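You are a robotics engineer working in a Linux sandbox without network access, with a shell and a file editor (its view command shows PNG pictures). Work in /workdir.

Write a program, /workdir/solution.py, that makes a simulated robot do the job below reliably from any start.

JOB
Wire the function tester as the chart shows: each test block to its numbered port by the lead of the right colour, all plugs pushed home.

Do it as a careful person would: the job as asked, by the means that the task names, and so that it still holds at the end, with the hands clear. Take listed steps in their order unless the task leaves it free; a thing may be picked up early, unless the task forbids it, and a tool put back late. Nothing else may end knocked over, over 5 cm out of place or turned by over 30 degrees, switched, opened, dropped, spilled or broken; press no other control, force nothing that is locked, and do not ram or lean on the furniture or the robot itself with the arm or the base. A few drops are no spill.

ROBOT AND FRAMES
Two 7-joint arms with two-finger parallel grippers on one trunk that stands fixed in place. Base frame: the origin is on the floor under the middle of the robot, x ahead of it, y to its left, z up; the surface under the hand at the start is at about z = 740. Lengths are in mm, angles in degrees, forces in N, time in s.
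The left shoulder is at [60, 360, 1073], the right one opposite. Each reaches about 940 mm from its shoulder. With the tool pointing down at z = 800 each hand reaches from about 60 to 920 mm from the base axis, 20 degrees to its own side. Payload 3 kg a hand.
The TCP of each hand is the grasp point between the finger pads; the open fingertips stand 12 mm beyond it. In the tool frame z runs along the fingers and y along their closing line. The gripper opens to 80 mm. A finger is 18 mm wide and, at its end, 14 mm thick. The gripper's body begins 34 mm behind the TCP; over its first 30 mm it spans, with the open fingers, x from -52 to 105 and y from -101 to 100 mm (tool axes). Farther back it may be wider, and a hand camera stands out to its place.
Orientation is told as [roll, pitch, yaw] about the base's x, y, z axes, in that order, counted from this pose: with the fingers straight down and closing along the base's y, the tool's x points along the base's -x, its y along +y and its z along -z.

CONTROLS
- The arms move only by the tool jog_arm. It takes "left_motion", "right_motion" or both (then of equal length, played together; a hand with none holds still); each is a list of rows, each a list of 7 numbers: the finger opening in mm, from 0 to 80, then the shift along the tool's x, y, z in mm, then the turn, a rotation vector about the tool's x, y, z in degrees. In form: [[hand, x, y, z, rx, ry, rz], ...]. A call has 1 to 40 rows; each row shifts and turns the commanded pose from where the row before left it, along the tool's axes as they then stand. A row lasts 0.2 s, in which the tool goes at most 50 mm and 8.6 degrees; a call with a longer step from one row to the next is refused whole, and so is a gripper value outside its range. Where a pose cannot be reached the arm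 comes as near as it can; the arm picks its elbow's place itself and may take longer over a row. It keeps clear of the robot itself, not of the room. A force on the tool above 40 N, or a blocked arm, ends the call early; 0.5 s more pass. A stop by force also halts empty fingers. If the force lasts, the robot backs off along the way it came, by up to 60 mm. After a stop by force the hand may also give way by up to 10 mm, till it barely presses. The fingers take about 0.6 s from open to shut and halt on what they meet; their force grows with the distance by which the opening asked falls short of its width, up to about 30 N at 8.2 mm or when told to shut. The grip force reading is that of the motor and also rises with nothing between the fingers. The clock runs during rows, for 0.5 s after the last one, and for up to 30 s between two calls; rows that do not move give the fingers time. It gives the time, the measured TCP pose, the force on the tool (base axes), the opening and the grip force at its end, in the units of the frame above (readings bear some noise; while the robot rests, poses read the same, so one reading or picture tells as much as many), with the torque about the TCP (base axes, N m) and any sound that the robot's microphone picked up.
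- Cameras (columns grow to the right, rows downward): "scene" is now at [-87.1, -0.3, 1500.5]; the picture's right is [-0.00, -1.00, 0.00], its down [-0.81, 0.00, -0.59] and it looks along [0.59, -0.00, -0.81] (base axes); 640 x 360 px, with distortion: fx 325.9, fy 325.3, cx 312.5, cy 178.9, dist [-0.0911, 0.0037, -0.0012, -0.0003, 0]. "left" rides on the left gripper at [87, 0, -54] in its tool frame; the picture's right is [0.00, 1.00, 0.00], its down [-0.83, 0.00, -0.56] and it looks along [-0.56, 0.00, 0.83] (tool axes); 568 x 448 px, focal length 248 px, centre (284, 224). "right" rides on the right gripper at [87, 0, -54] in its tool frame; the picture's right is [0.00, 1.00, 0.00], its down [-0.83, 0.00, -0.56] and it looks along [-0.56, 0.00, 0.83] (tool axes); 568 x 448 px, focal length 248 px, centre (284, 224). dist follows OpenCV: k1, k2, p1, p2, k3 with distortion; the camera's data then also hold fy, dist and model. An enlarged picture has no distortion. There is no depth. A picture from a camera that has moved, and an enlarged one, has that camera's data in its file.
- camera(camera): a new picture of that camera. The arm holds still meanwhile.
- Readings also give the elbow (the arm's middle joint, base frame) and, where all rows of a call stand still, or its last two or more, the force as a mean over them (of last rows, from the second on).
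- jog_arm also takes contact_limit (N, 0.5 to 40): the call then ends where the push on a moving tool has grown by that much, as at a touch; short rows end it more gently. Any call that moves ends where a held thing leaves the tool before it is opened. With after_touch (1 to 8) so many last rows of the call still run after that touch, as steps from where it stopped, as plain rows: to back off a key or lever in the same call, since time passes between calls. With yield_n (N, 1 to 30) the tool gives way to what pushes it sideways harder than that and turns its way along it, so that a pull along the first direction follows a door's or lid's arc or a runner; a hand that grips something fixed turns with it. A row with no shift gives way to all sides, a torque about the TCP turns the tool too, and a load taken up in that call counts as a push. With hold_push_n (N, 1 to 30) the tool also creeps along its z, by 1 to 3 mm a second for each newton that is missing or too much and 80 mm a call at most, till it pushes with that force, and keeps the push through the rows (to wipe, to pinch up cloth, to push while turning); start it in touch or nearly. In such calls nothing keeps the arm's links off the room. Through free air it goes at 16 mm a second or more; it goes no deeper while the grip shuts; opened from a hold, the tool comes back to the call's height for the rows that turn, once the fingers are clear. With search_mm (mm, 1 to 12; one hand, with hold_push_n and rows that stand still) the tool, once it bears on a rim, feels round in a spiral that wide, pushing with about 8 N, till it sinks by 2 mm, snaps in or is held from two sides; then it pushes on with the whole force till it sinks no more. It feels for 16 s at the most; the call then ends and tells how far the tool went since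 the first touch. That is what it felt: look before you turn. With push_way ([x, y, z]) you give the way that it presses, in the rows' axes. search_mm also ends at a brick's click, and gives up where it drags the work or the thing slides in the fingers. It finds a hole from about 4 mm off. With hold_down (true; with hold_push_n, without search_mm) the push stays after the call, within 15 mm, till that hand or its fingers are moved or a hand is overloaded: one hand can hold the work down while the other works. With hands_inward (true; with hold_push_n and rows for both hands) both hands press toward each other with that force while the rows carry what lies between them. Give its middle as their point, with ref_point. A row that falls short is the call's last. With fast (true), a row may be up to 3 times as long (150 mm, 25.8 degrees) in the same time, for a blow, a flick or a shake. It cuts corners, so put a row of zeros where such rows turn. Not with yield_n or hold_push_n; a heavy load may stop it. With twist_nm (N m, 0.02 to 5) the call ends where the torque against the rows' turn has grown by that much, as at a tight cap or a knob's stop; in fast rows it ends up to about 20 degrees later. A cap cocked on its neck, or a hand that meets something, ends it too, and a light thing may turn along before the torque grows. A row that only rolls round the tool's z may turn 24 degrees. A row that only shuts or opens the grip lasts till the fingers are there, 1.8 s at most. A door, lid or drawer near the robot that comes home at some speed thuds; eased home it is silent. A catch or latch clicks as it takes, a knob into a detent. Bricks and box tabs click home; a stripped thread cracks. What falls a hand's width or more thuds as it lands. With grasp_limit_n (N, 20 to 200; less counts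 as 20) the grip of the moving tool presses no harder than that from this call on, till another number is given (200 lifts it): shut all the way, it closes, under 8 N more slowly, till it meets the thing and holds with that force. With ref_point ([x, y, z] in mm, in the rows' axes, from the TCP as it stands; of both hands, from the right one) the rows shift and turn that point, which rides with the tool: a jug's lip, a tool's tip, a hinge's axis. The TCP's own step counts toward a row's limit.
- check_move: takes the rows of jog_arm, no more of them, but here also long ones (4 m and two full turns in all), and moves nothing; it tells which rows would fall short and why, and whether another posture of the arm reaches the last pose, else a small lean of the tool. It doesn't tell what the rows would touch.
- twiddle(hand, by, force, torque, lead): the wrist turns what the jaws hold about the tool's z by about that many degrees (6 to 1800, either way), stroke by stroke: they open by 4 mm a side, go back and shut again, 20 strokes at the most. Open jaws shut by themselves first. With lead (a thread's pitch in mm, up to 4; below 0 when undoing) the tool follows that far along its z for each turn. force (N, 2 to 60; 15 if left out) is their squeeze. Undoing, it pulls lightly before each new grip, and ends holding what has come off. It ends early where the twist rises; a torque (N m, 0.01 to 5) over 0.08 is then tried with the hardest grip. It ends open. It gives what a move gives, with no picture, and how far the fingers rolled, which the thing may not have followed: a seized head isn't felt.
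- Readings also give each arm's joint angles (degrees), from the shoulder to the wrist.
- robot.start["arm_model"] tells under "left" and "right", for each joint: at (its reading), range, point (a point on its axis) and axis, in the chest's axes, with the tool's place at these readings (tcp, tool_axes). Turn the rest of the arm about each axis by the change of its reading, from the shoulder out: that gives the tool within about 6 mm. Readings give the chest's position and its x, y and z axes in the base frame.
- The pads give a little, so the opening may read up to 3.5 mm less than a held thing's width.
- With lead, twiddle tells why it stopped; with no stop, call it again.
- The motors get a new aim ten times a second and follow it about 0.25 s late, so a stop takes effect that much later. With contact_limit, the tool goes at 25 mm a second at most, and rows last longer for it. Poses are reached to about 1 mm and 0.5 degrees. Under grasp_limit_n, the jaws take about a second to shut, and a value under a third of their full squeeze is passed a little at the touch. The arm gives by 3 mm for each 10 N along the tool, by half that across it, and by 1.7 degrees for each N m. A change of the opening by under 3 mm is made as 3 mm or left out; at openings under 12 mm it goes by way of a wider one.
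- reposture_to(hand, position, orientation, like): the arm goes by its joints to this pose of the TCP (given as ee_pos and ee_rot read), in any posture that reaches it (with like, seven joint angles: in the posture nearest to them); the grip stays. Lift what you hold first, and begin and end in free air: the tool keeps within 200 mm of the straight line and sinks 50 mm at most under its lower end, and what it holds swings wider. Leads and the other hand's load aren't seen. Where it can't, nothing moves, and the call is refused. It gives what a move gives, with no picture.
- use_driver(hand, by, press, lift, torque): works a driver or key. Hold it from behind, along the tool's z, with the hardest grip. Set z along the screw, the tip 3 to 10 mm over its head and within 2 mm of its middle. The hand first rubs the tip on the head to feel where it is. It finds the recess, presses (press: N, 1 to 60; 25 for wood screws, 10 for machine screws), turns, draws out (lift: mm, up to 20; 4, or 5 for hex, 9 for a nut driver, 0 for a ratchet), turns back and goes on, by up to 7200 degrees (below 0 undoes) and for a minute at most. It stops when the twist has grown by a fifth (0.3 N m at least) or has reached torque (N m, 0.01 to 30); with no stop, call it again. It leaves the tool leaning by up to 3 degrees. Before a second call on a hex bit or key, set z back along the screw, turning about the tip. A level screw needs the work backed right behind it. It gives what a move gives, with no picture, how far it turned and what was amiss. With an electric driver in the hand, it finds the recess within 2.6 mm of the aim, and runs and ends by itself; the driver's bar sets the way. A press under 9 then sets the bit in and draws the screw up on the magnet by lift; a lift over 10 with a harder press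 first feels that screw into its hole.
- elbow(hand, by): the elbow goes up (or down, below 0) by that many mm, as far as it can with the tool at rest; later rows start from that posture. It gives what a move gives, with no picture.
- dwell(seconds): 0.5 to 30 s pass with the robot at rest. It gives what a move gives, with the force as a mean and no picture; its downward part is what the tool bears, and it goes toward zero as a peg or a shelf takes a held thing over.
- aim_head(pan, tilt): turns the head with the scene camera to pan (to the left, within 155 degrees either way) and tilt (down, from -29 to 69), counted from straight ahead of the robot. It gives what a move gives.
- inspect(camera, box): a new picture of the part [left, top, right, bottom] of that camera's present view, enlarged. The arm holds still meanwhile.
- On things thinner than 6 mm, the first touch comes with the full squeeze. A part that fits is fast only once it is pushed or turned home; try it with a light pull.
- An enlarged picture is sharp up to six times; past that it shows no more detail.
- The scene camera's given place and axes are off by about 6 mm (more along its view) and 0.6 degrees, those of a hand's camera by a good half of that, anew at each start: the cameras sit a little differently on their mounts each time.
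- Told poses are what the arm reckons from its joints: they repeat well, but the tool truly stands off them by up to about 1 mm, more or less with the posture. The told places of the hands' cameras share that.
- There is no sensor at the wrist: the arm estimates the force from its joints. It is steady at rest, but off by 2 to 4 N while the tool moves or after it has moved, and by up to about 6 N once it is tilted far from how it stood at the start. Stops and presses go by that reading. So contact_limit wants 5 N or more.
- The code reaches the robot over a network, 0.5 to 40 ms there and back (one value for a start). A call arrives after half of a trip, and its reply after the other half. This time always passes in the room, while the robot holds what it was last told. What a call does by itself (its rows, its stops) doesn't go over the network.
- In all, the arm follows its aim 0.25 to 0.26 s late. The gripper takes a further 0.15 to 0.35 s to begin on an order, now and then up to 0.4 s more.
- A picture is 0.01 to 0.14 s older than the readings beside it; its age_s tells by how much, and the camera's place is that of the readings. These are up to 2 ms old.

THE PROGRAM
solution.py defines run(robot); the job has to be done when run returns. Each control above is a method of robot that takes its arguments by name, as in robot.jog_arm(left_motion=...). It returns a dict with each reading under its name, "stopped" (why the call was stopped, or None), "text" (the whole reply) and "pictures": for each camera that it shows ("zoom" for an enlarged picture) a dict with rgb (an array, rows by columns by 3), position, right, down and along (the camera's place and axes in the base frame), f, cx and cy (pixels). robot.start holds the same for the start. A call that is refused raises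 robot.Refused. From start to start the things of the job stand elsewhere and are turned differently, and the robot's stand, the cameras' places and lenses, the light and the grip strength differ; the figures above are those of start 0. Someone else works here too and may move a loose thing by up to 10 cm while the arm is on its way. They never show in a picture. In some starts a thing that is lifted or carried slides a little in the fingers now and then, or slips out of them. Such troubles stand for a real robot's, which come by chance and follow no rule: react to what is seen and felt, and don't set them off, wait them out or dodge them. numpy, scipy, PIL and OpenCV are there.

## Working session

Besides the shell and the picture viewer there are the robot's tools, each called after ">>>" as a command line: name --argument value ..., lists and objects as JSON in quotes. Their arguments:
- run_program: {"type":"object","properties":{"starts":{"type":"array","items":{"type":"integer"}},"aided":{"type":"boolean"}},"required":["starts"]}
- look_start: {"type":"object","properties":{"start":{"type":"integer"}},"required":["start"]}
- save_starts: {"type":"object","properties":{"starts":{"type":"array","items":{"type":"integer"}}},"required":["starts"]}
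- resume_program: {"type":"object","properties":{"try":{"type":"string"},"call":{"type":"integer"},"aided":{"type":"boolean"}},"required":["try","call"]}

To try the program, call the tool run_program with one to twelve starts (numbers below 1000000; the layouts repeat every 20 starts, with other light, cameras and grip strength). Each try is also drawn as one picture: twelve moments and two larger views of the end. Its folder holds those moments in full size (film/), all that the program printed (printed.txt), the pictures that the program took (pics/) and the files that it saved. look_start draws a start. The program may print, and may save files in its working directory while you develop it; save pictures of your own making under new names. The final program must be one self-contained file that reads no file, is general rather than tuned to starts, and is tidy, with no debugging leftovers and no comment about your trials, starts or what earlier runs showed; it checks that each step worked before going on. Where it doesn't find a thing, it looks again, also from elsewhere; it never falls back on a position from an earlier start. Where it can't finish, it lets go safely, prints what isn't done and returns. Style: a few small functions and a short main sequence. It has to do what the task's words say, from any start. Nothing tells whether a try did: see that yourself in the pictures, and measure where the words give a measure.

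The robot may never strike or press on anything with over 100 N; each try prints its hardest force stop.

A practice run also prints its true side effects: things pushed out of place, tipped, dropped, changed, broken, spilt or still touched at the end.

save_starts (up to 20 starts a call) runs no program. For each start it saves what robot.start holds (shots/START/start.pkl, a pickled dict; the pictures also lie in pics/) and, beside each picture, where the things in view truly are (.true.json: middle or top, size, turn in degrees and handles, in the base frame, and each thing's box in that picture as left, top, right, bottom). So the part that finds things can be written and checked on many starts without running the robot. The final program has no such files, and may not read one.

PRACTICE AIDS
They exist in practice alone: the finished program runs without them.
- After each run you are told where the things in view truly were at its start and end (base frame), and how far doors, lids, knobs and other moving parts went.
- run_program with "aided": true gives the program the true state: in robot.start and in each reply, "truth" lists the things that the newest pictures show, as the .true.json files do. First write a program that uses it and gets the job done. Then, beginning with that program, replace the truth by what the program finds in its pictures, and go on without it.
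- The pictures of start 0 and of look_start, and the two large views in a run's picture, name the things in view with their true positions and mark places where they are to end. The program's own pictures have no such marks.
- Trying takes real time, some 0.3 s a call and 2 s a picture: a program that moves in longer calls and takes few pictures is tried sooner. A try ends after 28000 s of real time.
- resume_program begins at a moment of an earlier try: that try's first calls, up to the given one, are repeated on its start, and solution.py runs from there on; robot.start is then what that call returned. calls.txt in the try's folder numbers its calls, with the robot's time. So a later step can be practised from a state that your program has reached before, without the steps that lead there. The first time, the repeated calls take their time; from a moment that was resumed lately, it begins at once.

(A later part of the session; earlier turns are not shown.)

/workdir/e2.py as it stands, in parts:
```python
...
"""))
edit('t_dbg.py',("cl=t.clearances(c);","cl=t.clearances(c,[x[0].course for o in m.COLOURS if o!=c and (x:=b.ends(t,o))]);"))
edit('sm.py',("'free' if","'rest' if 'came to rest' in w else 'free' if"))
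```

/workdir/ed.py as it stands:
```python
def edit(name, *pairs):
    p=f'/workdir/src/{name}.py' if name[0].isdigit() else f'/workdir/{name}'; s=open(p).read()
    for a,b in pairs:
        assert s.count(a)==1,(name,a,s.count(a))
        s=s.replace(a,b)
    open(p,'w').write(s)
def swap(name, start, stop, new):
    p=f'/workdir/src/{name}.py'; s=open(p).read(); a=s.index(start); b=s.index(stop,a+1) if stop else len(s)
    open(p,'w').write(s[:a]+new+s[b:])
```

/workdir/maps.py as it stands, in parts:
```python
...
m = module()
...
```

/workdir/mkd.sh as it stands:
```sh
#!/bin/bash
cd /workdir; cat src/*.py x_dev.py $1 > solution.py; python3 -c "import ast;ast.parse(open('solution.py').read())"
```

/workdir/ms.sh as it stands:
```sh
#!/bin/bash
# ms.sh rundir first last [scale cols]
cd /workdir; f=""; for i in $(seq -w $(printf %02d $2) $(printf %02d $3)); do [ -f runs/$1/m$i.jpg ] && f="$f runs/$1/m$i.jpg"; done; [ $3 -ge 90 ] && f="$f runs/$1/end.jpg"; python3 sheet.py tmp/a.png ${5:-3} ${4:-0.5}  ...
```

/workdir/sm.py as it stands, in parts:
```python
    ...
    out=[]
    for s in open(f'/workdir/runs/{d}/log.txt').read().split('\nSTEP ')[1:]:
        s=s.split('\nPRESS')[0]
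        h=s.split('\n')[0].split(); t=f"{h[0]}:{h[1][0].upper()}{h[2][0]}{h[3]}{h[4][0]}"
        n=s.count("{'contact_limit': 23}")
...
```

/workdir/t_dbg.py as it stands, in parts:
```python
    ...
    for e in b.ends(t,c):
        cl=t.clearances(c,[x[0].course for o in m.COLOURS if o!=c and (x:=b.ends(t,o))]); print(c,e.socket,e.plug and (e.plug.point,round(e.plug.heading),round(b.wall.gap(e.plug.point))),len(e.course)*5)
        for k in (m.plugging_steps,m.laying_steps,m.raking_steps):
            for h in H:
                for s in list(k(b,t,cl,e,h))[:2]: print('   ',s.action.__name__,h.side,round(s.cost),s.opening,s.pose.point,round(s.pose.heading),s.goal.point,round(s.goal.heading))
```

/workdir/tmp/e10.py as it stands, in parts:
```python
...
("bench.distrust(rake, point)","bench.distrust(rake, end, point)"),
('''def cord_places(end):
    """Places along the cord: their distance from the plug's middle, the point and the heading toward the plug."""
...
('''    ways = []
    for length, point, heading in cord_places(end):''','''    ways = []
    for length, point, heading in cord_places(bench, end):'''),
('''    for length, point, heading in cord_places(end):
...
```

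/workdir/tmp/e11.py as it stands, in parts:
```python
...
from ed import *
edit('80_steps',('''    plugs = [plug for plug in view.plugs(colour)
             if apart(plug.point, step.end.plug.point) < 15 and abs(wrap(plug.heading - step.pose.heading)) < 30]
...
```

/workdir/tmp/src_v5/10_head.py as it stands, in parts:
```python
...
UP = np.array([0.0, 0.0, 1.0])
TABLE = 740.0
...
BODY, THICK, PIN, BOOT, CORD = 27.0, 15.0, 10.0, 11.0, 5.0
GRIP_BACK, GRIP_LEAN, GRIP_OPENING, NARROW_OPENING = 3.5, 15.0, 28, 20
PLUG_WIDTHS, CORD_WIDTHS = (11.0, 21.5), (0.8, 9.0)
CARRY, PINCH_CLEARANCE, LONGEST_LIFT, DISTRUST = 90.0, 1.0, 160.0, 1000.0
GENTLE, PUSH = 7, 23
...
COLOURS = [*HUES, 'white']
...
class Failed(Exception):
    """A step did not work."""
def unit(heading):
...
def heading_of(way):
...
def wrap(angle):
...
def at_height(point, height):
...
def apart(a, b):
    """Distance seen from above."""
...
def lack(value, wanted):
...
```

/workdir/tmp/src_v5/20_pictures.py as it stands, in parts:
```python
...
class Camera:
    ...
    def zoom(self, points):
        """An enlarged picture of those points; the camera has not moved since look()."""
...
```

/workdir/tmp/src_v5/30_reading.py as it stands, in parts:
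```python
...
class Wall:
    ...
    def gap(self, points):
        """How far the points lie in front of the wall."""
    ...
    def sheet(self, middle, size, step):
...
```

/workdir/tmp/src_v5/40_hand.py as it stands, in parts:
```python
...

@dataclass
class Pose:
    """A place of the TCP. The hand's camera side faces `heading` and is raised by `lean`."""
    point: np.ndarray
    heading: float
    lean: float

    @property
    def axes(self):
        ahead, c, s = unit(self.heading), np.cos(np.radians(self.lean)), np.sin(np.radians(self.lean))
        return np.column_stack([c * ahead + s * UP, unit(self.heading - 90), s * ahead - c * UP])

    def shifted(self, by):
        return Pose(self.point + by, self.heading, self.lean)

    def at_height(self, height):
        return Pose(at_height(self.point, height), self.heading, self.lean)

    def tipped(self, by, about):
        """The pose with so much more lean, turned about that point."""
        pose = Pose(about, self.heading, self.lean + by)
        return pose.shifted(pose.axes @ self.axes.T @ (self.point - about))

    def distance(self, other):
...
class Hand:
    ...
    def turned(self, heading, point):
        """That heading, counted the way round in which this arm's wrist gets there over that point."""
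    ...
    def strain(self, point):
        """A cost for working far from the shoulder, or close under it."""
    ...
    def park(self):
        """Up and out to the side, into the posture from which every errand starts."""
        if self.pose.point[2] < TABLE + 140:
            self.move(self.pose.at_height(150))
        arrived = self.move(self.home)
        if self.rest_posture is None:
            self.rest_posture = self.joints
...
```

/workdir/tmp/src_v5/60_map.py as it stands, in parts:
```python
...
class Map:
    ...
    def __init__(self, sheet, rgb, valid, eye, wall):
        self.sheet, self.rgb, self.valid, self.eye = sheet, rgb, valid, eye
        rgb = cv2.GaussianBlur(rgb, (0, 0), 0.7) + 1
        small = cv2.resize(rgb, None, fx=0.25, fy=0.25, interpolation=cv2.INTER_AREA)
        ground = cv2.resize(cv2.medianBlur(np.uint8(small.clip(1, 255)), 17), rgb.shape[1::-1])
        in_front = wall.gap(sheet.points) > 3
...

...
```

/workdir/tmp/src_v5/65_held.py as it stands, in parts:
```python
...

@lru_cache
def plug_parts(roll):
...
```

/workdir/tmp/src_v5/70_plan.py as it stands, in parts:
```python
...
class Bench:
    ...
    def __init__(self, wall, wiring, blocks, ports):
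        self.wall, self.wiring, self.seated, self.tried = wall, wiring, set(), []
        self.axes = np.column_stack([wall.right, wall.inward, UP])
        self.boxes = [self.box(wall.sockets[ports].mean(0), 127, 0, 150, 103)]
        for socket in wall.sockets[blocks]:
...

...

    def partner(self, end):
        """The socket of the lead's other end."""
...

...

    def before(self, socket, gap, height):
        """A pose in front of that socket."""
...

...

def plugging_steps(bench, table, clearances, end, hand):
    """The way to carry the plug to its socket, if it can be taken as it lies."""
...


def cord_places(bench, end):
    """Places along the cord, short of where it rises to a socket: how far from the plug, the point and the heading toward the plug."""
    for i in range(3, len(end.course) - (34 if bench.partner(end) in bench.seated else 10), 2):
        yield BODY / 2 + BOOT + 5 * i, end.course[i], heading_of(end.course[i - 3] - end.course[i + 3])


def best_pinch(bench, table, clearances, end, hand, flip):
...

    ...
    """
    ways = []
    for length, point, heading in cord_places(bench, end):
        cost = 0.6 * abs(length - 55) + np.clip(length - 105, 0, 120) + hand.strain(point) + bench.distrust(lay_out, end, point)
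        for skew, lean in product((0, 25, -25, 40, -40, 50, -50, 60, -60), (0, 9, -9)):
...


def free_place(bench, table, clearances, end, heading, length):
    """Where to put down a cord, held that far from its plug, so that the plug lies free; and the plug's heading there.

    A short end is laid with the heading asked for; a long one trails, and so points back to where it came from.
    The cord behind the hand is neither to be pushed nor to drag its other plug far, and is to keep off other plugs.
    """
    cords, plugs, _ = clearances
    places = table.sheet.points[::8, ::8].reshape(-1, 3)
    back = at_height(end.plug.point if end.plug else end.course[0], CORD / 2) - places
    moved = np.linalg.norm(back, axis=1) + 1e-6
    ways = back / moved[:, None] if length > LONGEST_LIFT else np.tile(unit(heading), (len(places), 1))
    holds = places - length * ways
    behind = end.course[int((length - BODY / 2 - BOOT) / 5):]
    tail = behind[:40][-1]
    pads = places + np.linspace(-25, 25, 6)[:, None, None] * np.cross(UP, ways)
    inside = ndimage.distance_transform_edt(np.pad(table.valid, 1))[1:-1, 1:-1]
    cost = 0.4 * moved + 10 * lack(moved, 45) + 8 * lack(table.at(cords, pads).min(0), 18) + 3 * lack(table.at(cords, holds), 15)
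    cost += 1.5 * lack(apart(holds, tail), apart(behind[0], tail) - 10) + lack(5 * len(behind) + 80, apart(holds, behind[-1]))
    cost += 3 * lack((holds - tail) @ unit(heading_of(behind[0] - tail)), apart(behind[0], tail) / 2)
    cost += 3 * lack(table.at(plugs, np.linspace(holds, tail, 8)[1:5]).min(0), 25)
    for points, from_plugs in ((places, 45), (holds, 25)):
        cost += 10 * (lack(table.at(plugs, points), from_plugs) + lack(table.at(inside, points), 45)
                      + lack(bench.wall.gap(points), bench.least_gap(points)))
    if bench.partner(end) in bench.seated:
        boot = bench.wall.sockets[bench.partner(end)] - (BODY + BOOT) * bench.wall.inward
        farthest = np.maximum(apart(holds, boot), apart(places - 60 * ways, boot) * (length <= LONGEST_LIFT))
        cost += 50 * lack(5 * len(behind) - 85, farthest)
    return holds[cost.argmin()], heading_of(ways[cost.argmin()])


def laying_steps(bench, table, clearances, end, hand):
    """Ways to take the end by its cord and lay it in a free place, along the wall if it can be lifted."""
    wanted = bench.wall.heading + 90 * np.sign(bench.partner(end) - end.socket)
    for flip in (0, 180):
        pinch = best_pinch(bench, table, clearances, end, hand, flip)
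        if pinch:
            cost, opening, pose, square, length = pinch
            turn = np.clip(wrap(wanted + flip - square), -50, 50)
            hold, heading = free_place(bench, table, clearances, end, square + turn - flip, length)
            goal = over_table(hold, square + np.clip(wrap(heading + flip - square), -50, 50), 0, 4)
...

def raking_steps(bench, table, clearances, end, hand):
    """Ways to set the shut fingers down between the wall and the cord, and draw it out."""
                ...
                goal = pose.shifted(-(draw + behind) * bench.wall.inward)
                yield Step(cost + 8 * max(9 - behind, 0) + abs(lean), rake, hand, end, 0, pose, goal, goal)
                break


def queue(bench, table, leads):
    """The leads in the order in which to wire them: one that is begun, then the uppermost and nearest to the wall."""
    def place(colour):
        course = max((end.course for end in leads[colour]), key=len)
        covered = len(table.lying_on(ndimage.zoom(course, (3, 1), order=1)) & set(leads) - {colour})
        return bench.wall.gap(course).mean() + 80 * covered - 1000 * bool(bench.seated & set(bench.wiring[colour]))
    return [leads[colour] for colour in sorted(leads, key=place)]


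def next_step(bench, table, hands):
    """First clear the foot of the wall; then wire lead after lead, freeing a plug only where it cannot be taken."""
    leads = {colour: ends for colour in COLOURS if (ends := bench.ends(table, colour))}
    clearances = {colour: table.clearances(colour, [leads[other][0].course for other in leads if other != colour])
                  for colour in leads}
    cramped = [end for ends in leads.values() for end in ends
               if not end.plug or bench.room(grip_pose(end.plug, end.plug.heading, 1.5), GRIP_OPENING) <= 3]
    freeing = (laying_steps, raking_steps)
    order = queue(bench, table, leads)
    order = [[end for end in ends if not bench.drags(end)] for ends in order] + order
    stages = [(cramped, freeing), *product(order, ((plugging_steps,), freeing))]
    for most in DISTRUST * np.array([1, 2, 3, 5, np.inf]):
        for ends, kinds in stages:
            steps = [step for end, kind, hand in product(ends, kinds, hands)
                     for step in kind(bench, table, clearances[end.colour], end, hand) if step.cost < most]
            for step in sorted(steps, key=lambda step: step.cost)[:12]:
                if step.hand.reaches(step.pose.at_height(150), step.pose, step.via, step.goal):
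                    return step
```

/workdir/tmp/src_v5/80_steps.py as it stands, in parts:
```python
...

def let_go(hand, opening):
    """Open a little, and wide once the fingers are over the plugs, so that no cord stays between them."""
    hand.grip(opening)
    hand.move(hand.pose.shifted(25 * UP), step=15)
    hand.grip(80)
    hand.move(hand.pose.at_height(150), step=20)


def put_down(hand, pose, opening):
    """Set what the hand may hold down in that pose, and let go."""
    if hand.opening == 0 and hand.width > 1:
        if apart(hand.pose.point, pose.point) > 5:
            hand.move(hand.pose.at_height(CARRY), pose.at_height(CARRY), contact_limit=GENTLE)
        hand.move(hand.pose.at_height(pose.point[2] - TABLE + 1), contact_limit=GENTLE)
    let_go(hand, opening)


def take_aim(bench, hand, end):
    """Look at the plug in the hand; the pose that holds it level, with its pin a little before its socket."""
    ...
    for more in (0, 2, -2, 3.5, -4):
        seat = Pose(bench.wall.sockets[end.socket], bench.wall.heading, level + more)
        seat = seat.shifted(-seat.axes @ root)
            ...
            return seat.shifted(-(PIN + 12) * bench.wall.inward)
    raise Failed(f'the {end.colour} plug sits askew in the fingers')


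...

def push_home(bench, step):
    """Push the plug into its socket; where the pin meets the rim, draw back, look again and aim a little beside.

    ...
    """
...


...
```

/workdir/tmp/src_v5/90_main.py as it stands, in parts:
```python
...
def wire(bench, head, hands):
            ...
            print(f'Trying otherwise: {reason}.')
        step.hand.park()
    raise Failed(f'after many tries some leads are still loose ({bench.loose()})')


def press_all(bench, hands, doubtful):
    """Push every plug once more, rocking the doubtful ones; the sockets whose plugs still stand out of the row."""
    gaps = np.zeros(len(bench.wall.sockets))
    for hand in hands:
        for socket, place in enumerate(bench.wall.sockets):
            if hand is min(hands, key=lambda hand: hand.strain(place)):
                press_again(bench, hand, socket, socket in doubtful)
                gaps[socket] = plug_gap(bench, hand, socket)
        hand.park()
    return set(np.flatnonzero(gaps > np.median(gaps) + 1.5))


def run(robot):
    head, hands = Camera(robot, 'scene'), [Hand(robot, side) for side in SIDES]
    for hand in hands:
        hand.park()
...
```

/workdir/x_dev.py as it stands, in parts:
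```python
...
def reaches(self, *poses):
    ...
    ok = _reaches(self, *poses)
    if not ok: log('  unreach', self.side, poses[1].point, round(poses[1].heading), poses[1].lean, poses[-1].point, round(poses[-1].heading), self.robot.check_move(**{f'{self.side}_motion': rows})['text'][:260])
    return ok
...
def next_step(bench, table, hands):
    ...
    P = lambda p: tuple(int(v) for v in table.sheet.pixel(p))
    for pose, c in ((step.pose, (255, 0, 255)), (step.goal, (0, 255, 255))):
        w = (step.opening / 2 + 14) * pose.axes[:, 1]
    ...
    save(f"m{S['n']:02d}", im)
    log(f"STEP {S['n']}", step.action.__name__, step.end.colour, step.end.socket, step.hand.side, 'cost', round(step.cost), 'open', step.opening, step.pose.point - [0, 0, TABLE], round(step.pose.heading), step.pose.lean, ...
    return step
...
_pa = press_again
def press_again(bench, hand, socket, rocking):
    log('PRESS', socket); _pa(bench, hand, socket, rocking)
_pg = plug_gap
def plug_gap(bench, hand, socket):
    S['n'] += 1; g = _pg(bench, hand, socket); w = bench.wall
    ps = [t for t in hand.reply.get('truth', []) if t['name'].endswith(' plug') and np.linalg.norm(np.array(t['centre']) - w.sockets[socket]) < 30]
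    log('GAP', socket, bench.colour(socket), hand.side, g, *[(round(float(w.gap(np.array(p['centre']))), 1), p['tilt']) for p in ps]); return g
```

```bash
cd /workdir && cat > tmp/e12.py <<'EOF'
import sys; sys.path.insert(0,'/workdir')
from ed import *
edit('10_head',("CARRY, PINCH_CLEARANCE, LONGEST_LIFT, DISTRUST = 90.0, 1.0, 160.0, 1000.0","CARRY, PINCH_CLEARANCE, HOIST_LEAN, DISTRUST = 90.0, 1.0, 35.0, 1000.0"))
swap('70_plan','@dataclass\nclass End','@lru_cache','''@dataclass
class End:
    """A loose end of a lead: its plug if that shows, and its cord from there on, as seen from `eye`."""
    colour: str
    plug: Plug
    course: np.ndarray
    eye: np.ndarray


@dataclass
class Step:
    """Something that a hand can do with a lead: it comes down to `pose` with that opening, and then follows `path`."""
    cost: float
    action: object
    hand: Hand
    end: End
    opening: float
    pose: Pose
    path: list
    socket: int = None


''')
edit('70_plan',("        self.wall, self.wiring, self.seated, self.tried = wall, wiring, set(), []\n","        self.wall, self.wiring, self.seated, self.tried = wall, wiring, set(), []\n        self.lengths = dict.fromkeys(wiring, 0.0)\n"))
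swap('70_plan','    def partner(self, end):','    def before(','''    def free(self, colour):
        return [socket for socket in self.wiring[colour] if socket not in self.seated]

    def anchors(self, colour):
        return [socket for socket in self.wiring[colour] if socket in self.seated]

    def ends(self, table, colour):
        """The loose ends of that lead; the longest that it has been seen to be is noted."""
        count = len(self.free(colour))
        plugs = [plug for plug in table.plugs(colour) if self.wall.gap(plug.point) > 12
                 or all(apart(plug.point, self.wall.sockets[socket]) > 45 for socket in self.seated)][:count]
        ends = [(plug, table.trace(colour, plug.point - (BODY / 2 + BOOT) * unit(plug.heading))) for plug in plugs]
        if len(ends) == 1 and count == 2:
            ends.append((None, ends[0][1][::-1]))
        elif not ends and count == 1 and table.own(colour).any():
            ends.append((None, table.trace(colour, self.wall.sockets[self.anchors(colour)[0]])[::-1]))
        if len(ends) == 2:
            self.lengths[colour] = max(self.lengths[colour], *(5 * len(course) for _, course in ends))
        return [End(colour, *end, table.eye) for end in ends]

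''')
swap('70_plan','def plugging_steps','def cord_places','''def landing(bench, table, clearances, colour, socket):
    """The best place for the far plug of a lead that is laid toward that socket, and its cost."""
    cords, plugs, _ = clearances
    wall, places = bench.wall, table.places
    side = np.sign(sum(bench.wiring[colour]) - 2 * socket) * wall.right
    cost = (lack(table.at(cords, places), 40) + 2 * lack(table.at(plugs, places), 80) + 3 * lack(table.at(table.inside, places), 75)
            + 3 * lack(wall.gap(places), 160) + 3 * lack((places - wall.sockets[socket]) @ side, 100)
            + abs(apart(places, wall.sockets[socket]) - bench.lengths[colour] + 70))
    return places[cost.argmin()], cost.min()


def hoists(bench, table, clearances, end):
    """For either socket, the way that lifts the whole lead clear and lays it down on top of all others, with its cost."""
    wall, height = bench.wall, bench.lengths[end.colour] + 25
    middle = end.course.mean(0)
    middle += (wall.gap(middle) - np.clip(wall.gap(middle) + 30, 170, 250)) * wall.inward
    for socket in bench.wiring[end.colour]:
        place, cost = landing(bench, table, clearances, end.colour, socket)
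        yield cost, socket, [Pose(at_height(point + 40 * wall.inward, height), wall.heading, HOIST_LEAN) for point in (middle, place)]


def carries(bench, action, hand, end, opening, pose, ways):
    """The steps that take a plug in that pose and bring it to its socket by one of the ways."""
    for cost, socket, path in ways:
        seat = bench.seat(socket)
        cost += hand.strain(seat.point) + hand.strain(pose.point) + bench.distrust(action, end, pose.point)
        path = [pose.at_height(200 if path else CARRY), *path, bench.before(socket, 90, CARRY), seat]
        yield Step(cost, action, hand, end, opening, pose, path, socket)


def plugging_steps(bench, table, clearances, end, hand):
    """Ways to carry the plug to a socket, if it can be taken as it lies; the first plug of a lead goes by a hoist."""
    grip = end.plug and plug_grip(table, clearances, end.colour, end.plug, hand.turned(end.plug.heading, end.plug.point))
    if grip and abs(grip[1].heading) < 200 and bench.room(grip[1], GRIP_OPENING) > 3:
        ways = [(0, bench.free(end.colour)[0], [])] if bench.anchors(end.colour) else hoists(bench, table, clearances, end)
        yield from carries(bench, plug_in, hand, end, *grip, ways)


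def replugging_steps(bench, table, clearances, end, hand):
    """Ways to begin the lead anew: its seated plug is drawn out and goes by a hoist."""
    for socket in bench.anchors(end.colour):
        for step in carries(bench, plug_anew, hand, end, GRIP_OPENING, bench.seat(socket), hoists(bench, table, clearances, end)):
            step.path[0] = bench.before(socket, 150, 200)
            yield step


''')
edit('70_plan',('''    """Places along the cord, short of where it rises to a socket: how far from the plug, the point and the heading toward the plug."""
    for i in range(3, len(end.course) - (34 if bench.partner(end) in bench.seated else 10), 2):
''','''    """Places on the nearer half of the cord: their distance from the plug's middle, the point and the heading toward the plug."""
    for i in range(3, len(end.course) // 2, 2):
'''),("def cord_places(bench, end):","def cord_places(end):"),
('''    ways = []
    for length, point, heading in cord_places(bench, end):''','''    ways = []
    for length, point, heading in cord_places(end):'''),
('''    for length, point, heading in cord_places(bench, end):
        draw''','''    for length, point, heading in cord_places(end):
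        draw'''),
("np.clip(length - 105, 0, 120)","lack(105, length)"),
("rake, hand, end, 0, pose, goal, goal)","rake, hand, end, 0, pose, [goal])"))
swap('70_plan','def free_place','def raking_steps','''def free_place(bench, table, clearances, end, heading, length):
    """Where to put down a cord, held that far from its plug, so that the plug lies free with that heading.

    The cord behind the hand is neither to be pushed nor to drag its other plug far, and is to keep off other plugs.
    """
    cords, plugs, _ = clearances
    places, way = table.places, unit(heading)
    moved = apart(places, end.plug.point if end.plug else end.course[0])
    holds = places - length * way
    behind = end.course[int((length - BODY / 2 - BOOT) / 5):]
    tail = behind[:40][-1]
    pads = places + np.linspace(-25, 25, 6)[:, None, None] * np.cross(UP, way)
    cost = 0.4 * moved + 10 * lack(moved, 45) + 8 * lack(table.at(cords, pads).min(0), 18) + 3 * lack(table.at(cords, holds), 15)
    cost += 1.5 * lack(apart(holds, tail), apart(behind[0], tail) - 10) + lack(5 * len(behind) + 80, apart(holds, behind[-1]))
    cost += 3 * lack((holds - tail) @ unit(heading_of(behind[0] - tail)), apart(behind[0], tail) / 2)
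    cost += 3 * lack(table.at(plugs, np.linspace(holds, tail, 8)[1:5]).min(0), 25)
    for points, from_plugs in ((places, 45), (holds, 25)):
        cost += 10 * (lack(table.at(plugs, points), from_plugs) + 3 * lack(table.at(table.inside, points), 55)
                      + lack(bench.wall.gap(points), bench.least_gap(points)))
    for socket in bench.anchors(end.colour):
        boot = bench.wall.sockets[socket] - (BODY + BOOT) * bench.wall.inward
        cost += 50 * lack(bench.lengths[end.colour] - length - 60, np.maximum(apart(holds, boot), apart(places - 60 * way, boot)))
    return holds[cost.argmin()]


def laying_steps(bench, table, clearances, end, hand):
    """Ways to take the end by its cord and lay it in a free place, along the wall."""
    for flip in (0, 180):
        pinch = best_pinch(bench, table, clearances, end, hand, flip)
        if pinch:
            cost, opening, pose, square, length = pinch
            square += np.clip((bench.wall.heading - square) % 180 - 90, -50, 50)
            goal = over_table(free_place(bench, table, clearances, end, square - flip, length), square, 0, 4)
            via = goal.shifted(max(length - 60, 0) * unit(square - flip)).at_height(max(CARRY, 30 + 0.8 * length))
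            if bench.room(goal, GRIP_OPENING) > 3:
                yield Step(cost + lack(180, abs(square)), lay_out, hand, end, opening, pose, [pose.at_height(CARRY), via, goal])


''')
swap('70_plan','def queue',None,'''def queue(bench, table, leads):
    """The leads in the order in which to wire them: one that is begun, then the uppermost and nearest to the wall."""
    def place(colour):
        course = max((end.course for end in leads[colour]), key=len)
        covered = len(table.lying_on(ndimage.zoom(course, (3, 1), order=1)) & set(leads) - {colour})
        return bench.wall.gap(course).mean() + 150 * covered - 1000 * len(bench.anchors(colour))
    return [leads[colour] for colour in sorted(leads, key=place)]


def next_step(bench, table, hands):
    """First fetch leads that lie with both plugs at the foot of the wall; then wire lead after lead."""
    def cramped(end):
        return not end.plug or bench.room(grip_pose(end.plug, end.plug.heading, 1.5), GRIP_OPENING) <= 3

    leads = {colour: ends for colour in COLOURS if (ends := bench.ends(table, colour))}
    clearances = {colour: table.clearances(colour, [leads[other][0].course for other in leads if other != colour])
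                  for colour in leads}
    order, freeing = queue(bench, table, leads), (laying_steps, raking_steps, replugging_steps)
    stages = [(ends, freeing) for ends in order if all(map(cramped, ends))] + [*product(order, ((plugging_steps,), freeing))]
    for most in DISTRUST * np.array([1, 2, 3, 5, np.inf]):
        for ends, kinds in stages:
            steps = [step for end, kind, hand in product(ends, kinds, hands)
                     for step in kind(bench, table, clearances[end.colour], end, hand) if step.cost < most]
            for step in sorted(steps, key=lambda step: step.cost)[:12]:
                if step.hand.reaches(step.pose.at_height(150), step.pose, *step.path):
                    return step
''')
edit('60_map',("        self.sheet, self.rgb, self.valid, self.eye = sheet, rgb, valid, eye\n","""        self.sheet, self.rgb, self.valid, self.eye = sheet, rgb, valid, eye
        self.places = sheet.points[::8, ::8].reshape(-1, 3)
        self.inside = ndimage.distance_transform_edt(np.pad(valid, 1))[1:-1, 1:-1]
"""))
edit('80_steps',
('''            hand.move(hand.pose.at_height(CARRY), pose.at_height(CARRY), contact_limit=GENTLE)
''','''            hand.move(hand.pose.shifted(lack(hand.pose.point[2], TABLE + CARRY) * UP), pose.at_height(CARRY), contact_limit=GENTLE)
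'''),
("def take_aim(bench, hand, end):","def take_aim(bench, hand, socket):"),
("seat = Pose(bench.wall.sockets[end.socket], bench.wall.heading, level + more)","seat = Pose(bench.wall.sockets[socket], bench.wall.heading, level + more)"),
("f'the {end.colour} plug sits askew in the fingers'","f'the {bench.colour(socket)} plug sits askew in the fingers'"))
swap('80_steps','def push_home','def press_again','''def push_home(bench, hand, socket):
    """Push the held plug into its socket; where the pin meets the rim, draw back, look again and aim a little beside.

    The socket draws the hand onto its axis, which puts the measured row of sockets right.
    """
    wall, outlook = bench.wall, hand.pose
    for aside, up in ((0, 0), (0, 0), (2.5, -1), (-2.5, 1)):
        ready = take_aim(bench, hand, socket).shifted(aside * wall.right + up * UP)
        hand.ease(ready)
        hand.settle(ready)
        check_hold(hand, PLUG_WIDTHS)
        if press(hand, wall, 40) or rock_in(bench, hand, socket):
            wall.sockets += 0.5 * np.clip((hand.pose.point - wall.sockets[socket]) @ wall.right, -2, 2) * wall.right
            bench.seated.add(socket)
            return
        hand.move(hand.pose.shifted((wall.gap(hand.pose.point) - wall.gap(ready.point)) * wall.inward), step=10)
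        hand.ease(outlook)
    raise Failed(f'the {bench.colour(socket)} plug did not snap in')


def carry_home(bench, step, origin):
    """Carry the held plug along the path and push it home; if that fails, lay it back or before its socket."""
    hand = step.hand
    try:
        hand.ease(*step.path[:-1])
        origin = bench.before(step.socket, 130, origin.point[2] - TABLE)
        push_home(bench, hand, step.socket)
    except Failed:
        put_down(hand, origin)
        raise


def plug_in(bench, step):
    """Take the plug where the hand's camera finds it, and bring it home."""
    hand, colour = step.hand, step.end.colour
    view = look_down(step, bench.wall)
    plug = min(view.plugs(colour), key=lambda plug: apart(plug.point, step.end.plug.point), default=None)
    same = plug and apart(plug.point, step.end.plug.point) < 15 and abs(turn := wrap(plug.heading - step.pose.heading)) < 30
    grip = same and plug_grip(view, view.clearances(colour), colour, plug, step.pose.heading + turn)
    if not grip or bench.room(grip[1], GRIP_OPENING) < 0:
        raise Failed(f'the {colour} plug does not lie free where it was seen')
    hand.opening, pose = grip
    take(hand, pose, PLUG_WIDTHS)
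    carry_home(bench, step, pose)


def take_seated(hand, seat):
    hand.opening = float(GRIP_OPENING)
    hand.go(seat.at_height(150), seat.at_height(CARRY))
    hand.ease(seat)
    hand.grip(0)
    check_hold(hand, PLUG_WIDTHS)


def plug_anew(bench, step):
    """Draw the lead's seated plug out, and bring it home again by a way that frees the other."""
    take_seated(step.hand, step.pose)
    step.hand.go(step.pose.shifted(-25 * bench.wall.inward))
    bench.seated -= set(bench.wiring[step.end.colour])
    carry_home(bench, step, step.pose.shifted(-130 * bench.wall.inward).at_height(17))


def lay_out(bench, step):
    """Take the cord near its plug, and lay that end down where the plug can be taken."""
    hand = step.hand
    middle = look_down(step, bench.wall).cord_near(step.end.colour, step.pose.point, step.pose.heading + 90, step.end.eye)
    pose = over_table(middle, step.pose.heading, step.pose.lean, PINCH_CLEARANCE)
    if bench.room(pose, step.opening) < 1:
        pose = step.pose
    take(hand, pose, CORD_WIDTHS)
    try:
        hand.ease(*step.path[:-1])
        check_hold(hand, CORD_WIDTHS)
    except Failed:
        put_down(hand, pose)
        raise
    hand.move(step.path[-1], contact_limit=GENTLE)


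def rake(bench, step):
    """Draw the cord away from the wall with the shut fingers."""
    hand = step.hand
    hand.opening = 0.0
    hand.go(step.pose.at_height(150), step.pose.at_height(CARRY))
    hand.lower(step.pose)
    hand.ease(*step.path)
    hand.move(hand.pose.shifted(4 * bench.wall.inward).at_height(CARRY), step=15)


''')
swap('80_steps','def let_go','def take_aim','''def let_go(hand, opening):
    """Open a little, and wide once the fingers are over the plugs, so that no cord stays between them."""
    if hand.pose.point[2] < TABLE + CARRY - 10:
        hand.grip(opening)
        hand.move(hand.pose.shifted(25 * UP), step=15)
    hand.opening = 80.0
    hand.move(hand.pose, hand.pose, hand.pose, hand.pose.at_height(150), step=20)


def put_down(hand, pose):
    """Set what the hand holds down in that pose."""
    if hand.width > 1:
        raised = hand.pose.shifted(lack(hand.pose.point[2], TABLE + CARRY) * UP)
        for goal in (raised, pose.at_height(CARRY), pose.shifted(UP)):
            hand.move(goal, contact_limit=GENTLE)


''')
swap('80_steps','def press_again','def plug_gap','''def press_again(bench, hand, socket, rocking):
    """Take a seated plug and push it once more, as a tug on its cord may have drawn it out a little."""
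    try:
        take_seated(hand, bench.seat(socket))
        if not press(hand, bench.wall, 24) and rocking:
            rock_in(bench, hand, socket)
    except Failed as reason:
        print(f'A plug was not pushed a second time: {reason}.')
    let_go(hand, GRIP_OPENING)


''')
edit('90_main',("        step.hand.park()\n","        let_go(step.hand, step.opening and GRIP_OPENING)\n        step.hand.park()\n"))
swap('90_main','def press_all','def run','''def press_all(bench, hands, doubtful):
    """Push every plug once more, rocking the doubtful ones; the sockets whose plugs still stand out of the row."""
    found = set()
    for hand in hands:
        gaps = {}
        for socket, place in enumerate(bench.wall.sockets):
            if hand is min(hands, key=lambda hand: hand.strain(place)):
                press_again(bench, hand, socket, socket in doubtful)
                gaps[socket] = plug_gap(bench, hand, socket)
        found |= {socket for socket, gap in gaps.items() if gap > np.median([*gaps.values()]) + 2}
        hand.park()
    return found


''')
edit('x_dev.py',("(step.goal, (0, 255, 255))):","(step.path[-1], (0, 255, 255)), *[(p.shifted(-40 * bench.wall.inward), (255, 140, 0)) for p in step.path[1:-2]]):"),
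("step.end.socket, step.hand.side","step.socket if step.socket is not None else '-', step.hand.side"),
("step.goal.point - [0, 0, TABLE], round(step.goal.heading), 'gap'","step.path[-1].point - [0, 0, TABLE], round(step.path[-1].heading), 'L', bench.lengths[step.end.colour], 'gap'"),
("poses[1].point, round(poses[1].heading), poses[1].lean, poses[-1].point, round(poses[-1].heading), self","[(p.point.round(), round(p.heading)) for p in poses[1:]], self") if 0 else ("poses[1].point, round(poses[1].heading), poses[1].lean, poses[-1].point, round(poses[-1].heading), self","*[f'{p.point.round()}{p.heading:.0f}' for p in poses[1:]], self"))
edit('t_dbg.py',("print(c,e.socket,","print(c,"),("s.goal.point,round(s.goal.heading))","s.socket,*[p.point for p in s.path[1:]])"),("m.raking_steps)","m.raking_steps,m.replugging_steps)"))
edit('sm.py',("h[1][0].upper()}","'A' if h[1]=='plug_anew' else h[1][0].upper()}"))
EOF
python3 tmp/e12.py && ./mkd.sh && python3 t_dbg.py runs/021_start404/m01.pkl | grep -v lay_out | head -40
```

```text
set()
red (array([ 548., -254.,  748.]), -84, 24) 550
    rake left 456 0 [ 554. -214.  756.] 0 None
    rake left 434 0 [ 555. -205.  756.] 0 None
    rake right 431 0 [ 554. -214.  756.] 0 None
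    rake right 411 0 [ 555. -205.  756.] 0 None
red (array([497., 294., 748.]), 96, 76) 555
    rake left 198 0 [518. 256. 754.] 180 None
    rake left 196 0 [518. 246. 754.] 180 None
    rake right 229 0 [518. 256. 754.] -180 None
    rake right 225 0 [518. 246. 754.] -180 None
yellow (array([493., 164., 748.]), 86, 79) 370
yellow (array([ 480., -206.,  748.]), -94, 92) 370
green (array([448.,  23., 748.]), 85, 124) 430
    plug_in left 115 28 [448.  20. 755.] 85 5 [ 435. -211. 1195.] [ 432. -342. 1195.] [482. -31. 830.] [555. -31. 788.]
    plug_in left 144 28 [448.  20. 755.] 85 8 [ 435. -211. 1195.] [ 448.   74. 1195.] [ 482. -246.  830.] [ 555. -246.  788.]
green (array([ 409., -405.,  748.]), -94, 163) 430
    plug_in right 113 28 [ 409. -401.  755.] -94 5 [ 439. -171. 1195.] [ 432. -342. 1195.] [482. -31. 830.] [555. -31. 788.]
    plug_in right 119 28 [ 409. -401.  755.] -94 8 [ 439. -171. 1195.] [ 448.   74. 1195.] [ 482. -246.  830.] [ 555. -246.  788.]
blue (array([428., 342., 748.]), 80, 144) 550
    plug_in left 90 28 [428. 339. 755.] 80 1 [ 393.   52. 1320.] [ 408. -182. 1320.] [482. 259. 830.] [555. 259. 788.]
    plug_in left 105 28 [428. 339. 755.] 80 6 [ 393.   52. 1320.] [ 440.  378. 1320.] [482. -76. 830.] [555. -76. 788.]
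    plug_in right 159 28 [428. 339. 755.] 80 1 [ 393.   52. 1320.] [ 408. -182. 1320.] [482. 259. 830.] [555. 259. 788.]
    plug_in right 136 28 [428. 339. 755.] 80 6 [ 393.   52. 1320.] [ 440.  378. 1320.] [482. -76. 830.] [555. -76. 788.]
blue (array([ 348., -202.,  748.]), -97, 224) 555
    plug_in right 153 28 [ 348. -199.  755.] -97 1 [ 399.   93. 1320.] [ 408. -182. 1320.] [482. 259. 830.] [555. 259. 788.]
    plug_in right 130 28 [ 348. -199.  755.] -97 6 [ 399.   93. 1320.] [ 440.  378. 1320.] [482. -76. 830.] [555. -76. 788.]
white (array([ 502., -311.,  748.]), -92, 70) 450
    rake left 237 0 [ 520. -272.  754.] 180 None
    rake left 239 0 [ 520. -262.  754.] 180 None
    rake right 205 0 [ 520. -272.  754.] -180 None
    rake right 208 0 [ 520. -262.  754.] -180 None
white (array([527., 138., 748.]), 85, 46) 450
    rake left 373 0 [540.  98. 756.] 180 None
    rake left 371 0 [538.  88. 756.] 180 None
    rake right 385 0 [540.  98. 756.] -180 None
    rake right 381 0 [538.  88. 756.] -180 None
```

```bash
cd /workdir && cat > tmp/e13.py <<'EOF'
import sys; sys.path.insert(0,'/workdir')
from ed import *
edit('40_hand',('''    def tipped(self''','''    def raised(self, height):
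        """The pose at that height, unless it is higher."""
        return self.at_height(max(height, self.point[2] - TABLE))

    def tipped(self'''),
('''        if self.pose.point[2] < TABLE + 140:
            self.move(self.pose.at_height(150))
        arrived = self.move(self.home)
''','''        arrived = self.move(self.pose.raised(150), self.home)
'''))
swap('80_steps','def let_go','def take_aim','''def let_go(hand):
    """Open a little, and wide once the fingers are over the plugs, so that no cord stays between them."""
    hand.grip(GRIP_OPENING)
    hand.move(hand.pose.shifted(25 * UP), step=15)
    hand.grip(80)
    hand.move(hand.pose.raised(150), step=20)


def put_down(hand, pose):
    """Set what the hand holds down in that pose."""
    if hand.width > 1:
        for goal in (hand.pose.raised(CARRY), pose.at_height(CARRY), pose.shifted(UP)):
            hand.move(goal, contact_limit=GENTLE)


''')
edit('80_steps',("    let_go(hand, GRIP_OPENING)\n","    let_go(hand)\n"))
edit('90_main',("let_go(step.hand, step.opening and GRIP_OPENING)","let_go(step.hand)"))
EOF
python3 tmp/e13.py && ./mkd.sh
```

```text
(no output)
```

>>> run_program --starts '[402,404,415,500]' --aided true

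```text
start 402: the program ran to its end; ended at 1011 s after 523 calls; force stops 0; side effects: none; picture: runs/022_start402/film.png
truly, at the start (base frame, mm): red lead middle [421.0, -88.0, 743.0]; red plug middle [404.0, 187.0, 747.0], turned -86.0 degrees; red plug middle [433.0, -364.0, 747.0], turned -94.0 degrees; blue lead middle [281.0, 104.0, 743.0]; blue plug middle [282.0, 380.0, 747.0], turned -89.0 degrees; blue plug middle [285.0, -172.0, 747.0], turned -84.0 degrees; yellow lead middle [456.0, 12.0, 743.0]; yellow plug middle [460.0, 198.0, 747.0], turned -102.0 degrees; yellow plug middle [448.0, -174.0, 747.0], turned -80.0 degrees; green lead middle [320.0, 13.0, 743.0]; green plug middle [302.0, 228.0, 747.0], turned -84.0 degrees; green plug middle [344.0, -202.0, 747.0], turned -89.0 degrees; white lead middle [378.0, -18.0, 743.0]; white plug middle [364.0, 207.0, 747.0], turned -87.0 degrees; white plug middle [388.0, -244.0, 747.0], turned -80.0 degrees; wiring chart middle [767.0, -86.0, 906.0], turned -92.0 degrees
truly, at the end (base frame, mm): red lead middle [475.0, 147.0, 776.0]; red plug middle [508.0, 355.0, 780.0], turned -90.0 degrees; red plug middle [508.0, 15.0, 780.0], turned -174.0 degrees; blue lead middle [389.0, 90.0, 758.0]; blue plug middle [508.0, 260.0, 780.0], turned -90.0 degrees; blue plug middle [508.0, -75.0, 780.0], turned 103.0 degrees; yellow lead middle [412.0, 114.0, 764.0]; yellow plug middle [508.0, 165.0, 780.0], turned -90.0 degrees; yellow plug middle [508.0, 60.0, 780.0], turned -141.0 degrees; green lead middle [407.0, -139.0, 759.0]; green plug middle [508.0, -245.0, 780.0], turned 65.0 degrees; green plug middle [508.0, -30.0, 780.0], turned -168.0 degrees; white lead middle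 [404.0, -245.0, 758.0]; white plug middle [508.0, -120.0, 780.0], turned -90.0 degrees; white plug middle [508.0, -360.0, 781.0], turned -11.0 degrees
All leads are plugged in as the chart shows.

start 404: the program ran to its end; ended at 996 s after 512 calls; force stops 0; side effects: none; picture: runs/022_start404/film.png
truly, at the start (base frame, mm): red lead middle [525.0, 22.0, 743.0]; red plug middle [497.0, 296.0, 747.0], turned -84.0 degrees; red plug middle [548.0, -253.0, 747.0], turned -93.0 degrees; blue lead middle [385.0, 72.0, 743.0]; blue plug middle [428.0, 344.0, 747.0], turned -97.0 degrees; blue plug middle [347.0, -201.0, 747.0], turned -92.0 degrees; yellow lead middle [488.0, -20.0, 743.0]; yellow plug middle [492.0, 165.0, 747.0], turned -103.0 degrees; yellow plug middle [480.0, -206.0, 747.0], turned -80.0 degrees; green lead middle [426.0, -190.0, 743.0]; green plug middle [448.0, 25.0, 747.0], turned -95.0 degrees; green plug middle [408.0, -405.0, 747.0], turned -99.0 degrees; white lead middle [515.0, -85.0, 743.0]; white plug middle [526.0, 140.0, 748.0], turned -96.0 degrees; white plug middle [501.0, -311.0, 747.0], turned -88.0 degrees; stickers carton middle [873.0, 453.0, 845.0], turned -91.0 degrees
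truly, at the end (base frame, mm): red lead middle [443.0, 177.0, 757.0]; red plug middle [558.0, 15.0, 780.0], turned 132.0 degrees; red plug middle [558.0, 355.0, 780.0], turned 90.0 degrees; blue lead middle [442.0, 82.0, 758.0]; blue plug middle [558.0, -75.0, 780.0], turned 116.0 degrees; blue plug middle [558.0, 260.0, 780.0], turned 90.0 degrees; yellow lead middle [463.0, 113.0, 759.0]; yellow plug middle [558.0, 165.0, 780.0], turned 4.0 degrees; yellow plug middle [558.0, 60.0, 780.0], turned -114.0 degrees; green lead middle [456.0, -132.0, 761.0]; green plug middle [558.0, -245.0, 780.0], turned 90.0 degrees; green plug middle [558.0, -30.0, 780.0], turned -85.0 degrees; white lead middle [458.0, -236.0, 757.0]; white plug middle [558.0, -120.0, 780.0], turned -144.0 degrees; white plug middle [558.0, -360.0, 780.0], turned 161.0 degrees
All leads are plugged in as the chart shows.

start 415: the program ran to its end; ended at 1193 s after 648 calls; force stops 0; side effects: none; picture: runs/022_start415/film.png
truly, at the start (base frame, mm): red lead middle [453.0, 68.0, 743.0]; red plug middle [480.0, 342.0, 747.0], turned -95.0 degrees; red plug middle [421.0, -206.0, 747.0], turned -103.0 degrees; blue lead middle [285.0, 36.0, 743.0]; blue plug middle [294.0, 312.0, 747.0], turned 89.0 degrees; blue plug middle [286.0, -240.0, 747.0], turned 88.0 degrees; yellow lead middle [474.0, 84.0, 743.0]; yellow plug middle [492.0, 268.0, 747.0], turned -106.0 degrees; yellow plug middle [453.0, -101.0, 747.0], turned -84.0 degrees; green lead middle [308.0, 26.0, 743.0]; green plug middle [304.0, 242.0, 747.0], turned 159.0 degrees; green plug middle [318.0, -189.0, 747.0], turned -75.0 degrees; white lead middle [332.0, 112.0, 744.0]; white plug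 middle [356.0, 337.0, 747.0], turned -103.0 degrees; white plug middle [302.0, -111.0, 748.0], turned -98.0 degrees; wiring chart middle [801.0, 113.0, 906.0], turned -94.0 degrees
truly, at the end (base frame, mm): red lead middle [392.0, 283.0, 754.0]; red plug middle [508.0, 115.0, 780.0], turned 43.0 degrees; red plug middle [508.0, 455.0, 780.0], turned 161.0 degrees; blue lead middle [393.0, 186.0, 755.0]; blue plug middle [508.0, 25.0, 780.0], turned -49.0 degrees; blue plug middle [508.0, 360.0, 780.0], turned -145.0 degrees; yellow lead middle [415.0, 221.0, 766.0]; yellow plug middle [508.0, 160.0, 780.0], turned 49.0 degrees; yellow plug middle [508.0, 265.0, 780.0], turned 178.0 degrees; green lead middle [409.0, -28.0, 761.0]; green plug middle [508.0, -145.0, 780.0], turned 133.0 degrees; green plug middle [508.0, 70.0, 780.0], turned -113.0 degrees; white lead middle [404.0, -143.0, 761.0]; white plug middle [508.0, -20.0, 780.0], turned -90.0 degrees; white plug middle [508.0, -260.0, 780.0], turned -30.0 degrees
All leads are plugged in as the chart shows.

start 500: the program ran to its end; ended at 2256 s after 1217 calls; force stops 0; side effects: none; picture: runs/022_start500/film.png
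truly, at the start (base frame, mm): red lead middle [459.0, 39.0, 743.0]; red plug middle [466.0, 315.0, 747.0], turned -91.0 degrees; red plug middle [447.0, -236.0, 747.0], turned -99.0 degrees; blue lead middle [281.0, 70.0, 743.0]; blue plug middle [282.0, 346.0, 747.0], turned -89.0 degrees; blue plug middle [284.0, -206.0, 747.0], turned -84.0 degrees; yellow lead middle [505.0, 115.0, 743.0]; yellow plug middle [512.0, 301.0, 747.0], turned -103.0 degrees; yellow plug middle [494.0, -70.0, 747.0], turned -81.0 degrees; green lead middle [424.0, -154.0, 743.0]; green plug middle [439.0, 61.0, 747.0], turned 80.0 degrees; green plug middle [411.0, -370.0, 747.0], turned -134.0 degrees; white lead middle [375.0, 10.0, 743.0]; white plug middle [336.0, 232.0, 747.0], turned 103.0 degrees; white plug middle [409.0, -213.0, 747.0], turned 96.0 degrees; wiring chart middle [782.0, 126.0, 906.0], turned -86.0 degrees
truly, at the end (base frame, mm): red lead middle [403.0, 216.0, 752.0]; red plug middle [508.0, 405.0, 780.0], turned 170.0 degrees; red plug middle [508.0, 65.0, 780.0], turned 39.0 degrees; blue lead middle [389.0, 145.0, 761.0]; blue plug middle [508.0, 310.0, 780.0], turned -94.0 degrees; blue plug middle [508.0, -25.0, 780.0], turned -90.0 degrees; yellow lead middle [483.0, 165.0, 782.0]; yellow plug middle [508.0, 215.0, 780.0], turned 76.0 degrees; yellow plug middle [508.0, 110.0, 780.0], turned -176.0 degrees; green lead middle [415.0, -63.0, 765.0]; green plug middle [508.0, 20.0, 780.0], turned -130.0 degrees; green plug middle [508.0, -195.0, 780.0], turned 46.0 degrees; white lead middle [406.0, -192.0, 760.0]; white plug middle [508.0, -70.0, 780.0], turned -78.0 degrees; white plug middle [508.0, -310.0, 780.0], turned 0.0 degrees
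All leads are plugged in as the chart shows.
```

```bash
cd /workdir; python3 sm.py 022_start{402,404,415,500} | grep .; grep -c unreach runs/022_*/log.txt; ./ms.sh 022_start402 1 99 0.5 3
```

```text
022_start402 1:Ly-l 2:Py3ls 3:Py2r 4:Lr-l 5:Lr-r 6:Pw9rx3 7:Pw7rs 8:Pr0ls 9:Pr4ls 10:Pg8rs 11:Pg5rs 12:Pb6ls 13:Pb1r
022_start404 1:Lw-r 2:Lr-l 3:Ly-r 4:Pr4l 5:Pr0l 6:Pb6l 7:Pb1r 8:Pw9r 9:Pw7r 10:Py3rs 11:Py2ls 12:Pg5r 13:Pg8l
022_start415 1:Ry-l 2:Ry-r 3:Ry-l 4:Lr-r 5:Ly-r 6:Py2rs!rest 7:Py2rs!rest 8:Pr0l 9:Pr4ls 10:Ly-r 11:Py2l 12:Py3ls 13:Pb1l 14:Lb-l!hold 15:Lb-r 16:Pb6r 17:Pw9rs 18:Pw7rs 19:Pg5ls 20:Pg8l
022_start500 1:Ry-r 2:Ry-l 3:Ry-l 4:Ly-r 5:Lr-l 6:Pw9rs 7:Pw7rs!askew 8:Pw7r!askew 9:Pw7r!askew 10:Lw-r!rest 11:Aw9r*POP 12:Pw7r!askew 13:Lw-r 14:Pw7l!askew 15:Lw-r 16:Pw7r!askew 17:Aw9r*POP 18:Lw-r 19:Lw-r!hold 20:Lw-r!hold 21:Lw-l!rest 22:Lw-l*POP 23:Pw9ls 24:Pw7r!askew 25:Lw-l*POP 26:Pg8r 27:Pg5l 28:Pw9l 29:Py2ls 30:Py3ls 31:Lw-r!rest 32:Pr4l 33:Pr0l 34:Pb1ls!rest 35:Pb1r 36:Lb-r!hold 37:Lb-r!hold 38:Lb-l 39:Lw-l 40:Pb6r 41:Pw7l
runs/022_start402/log.txt:0
runs/022_start404/log.txt:1
runs/022_start415/log.txt:0
runs/022_start500/log.txt:8
```

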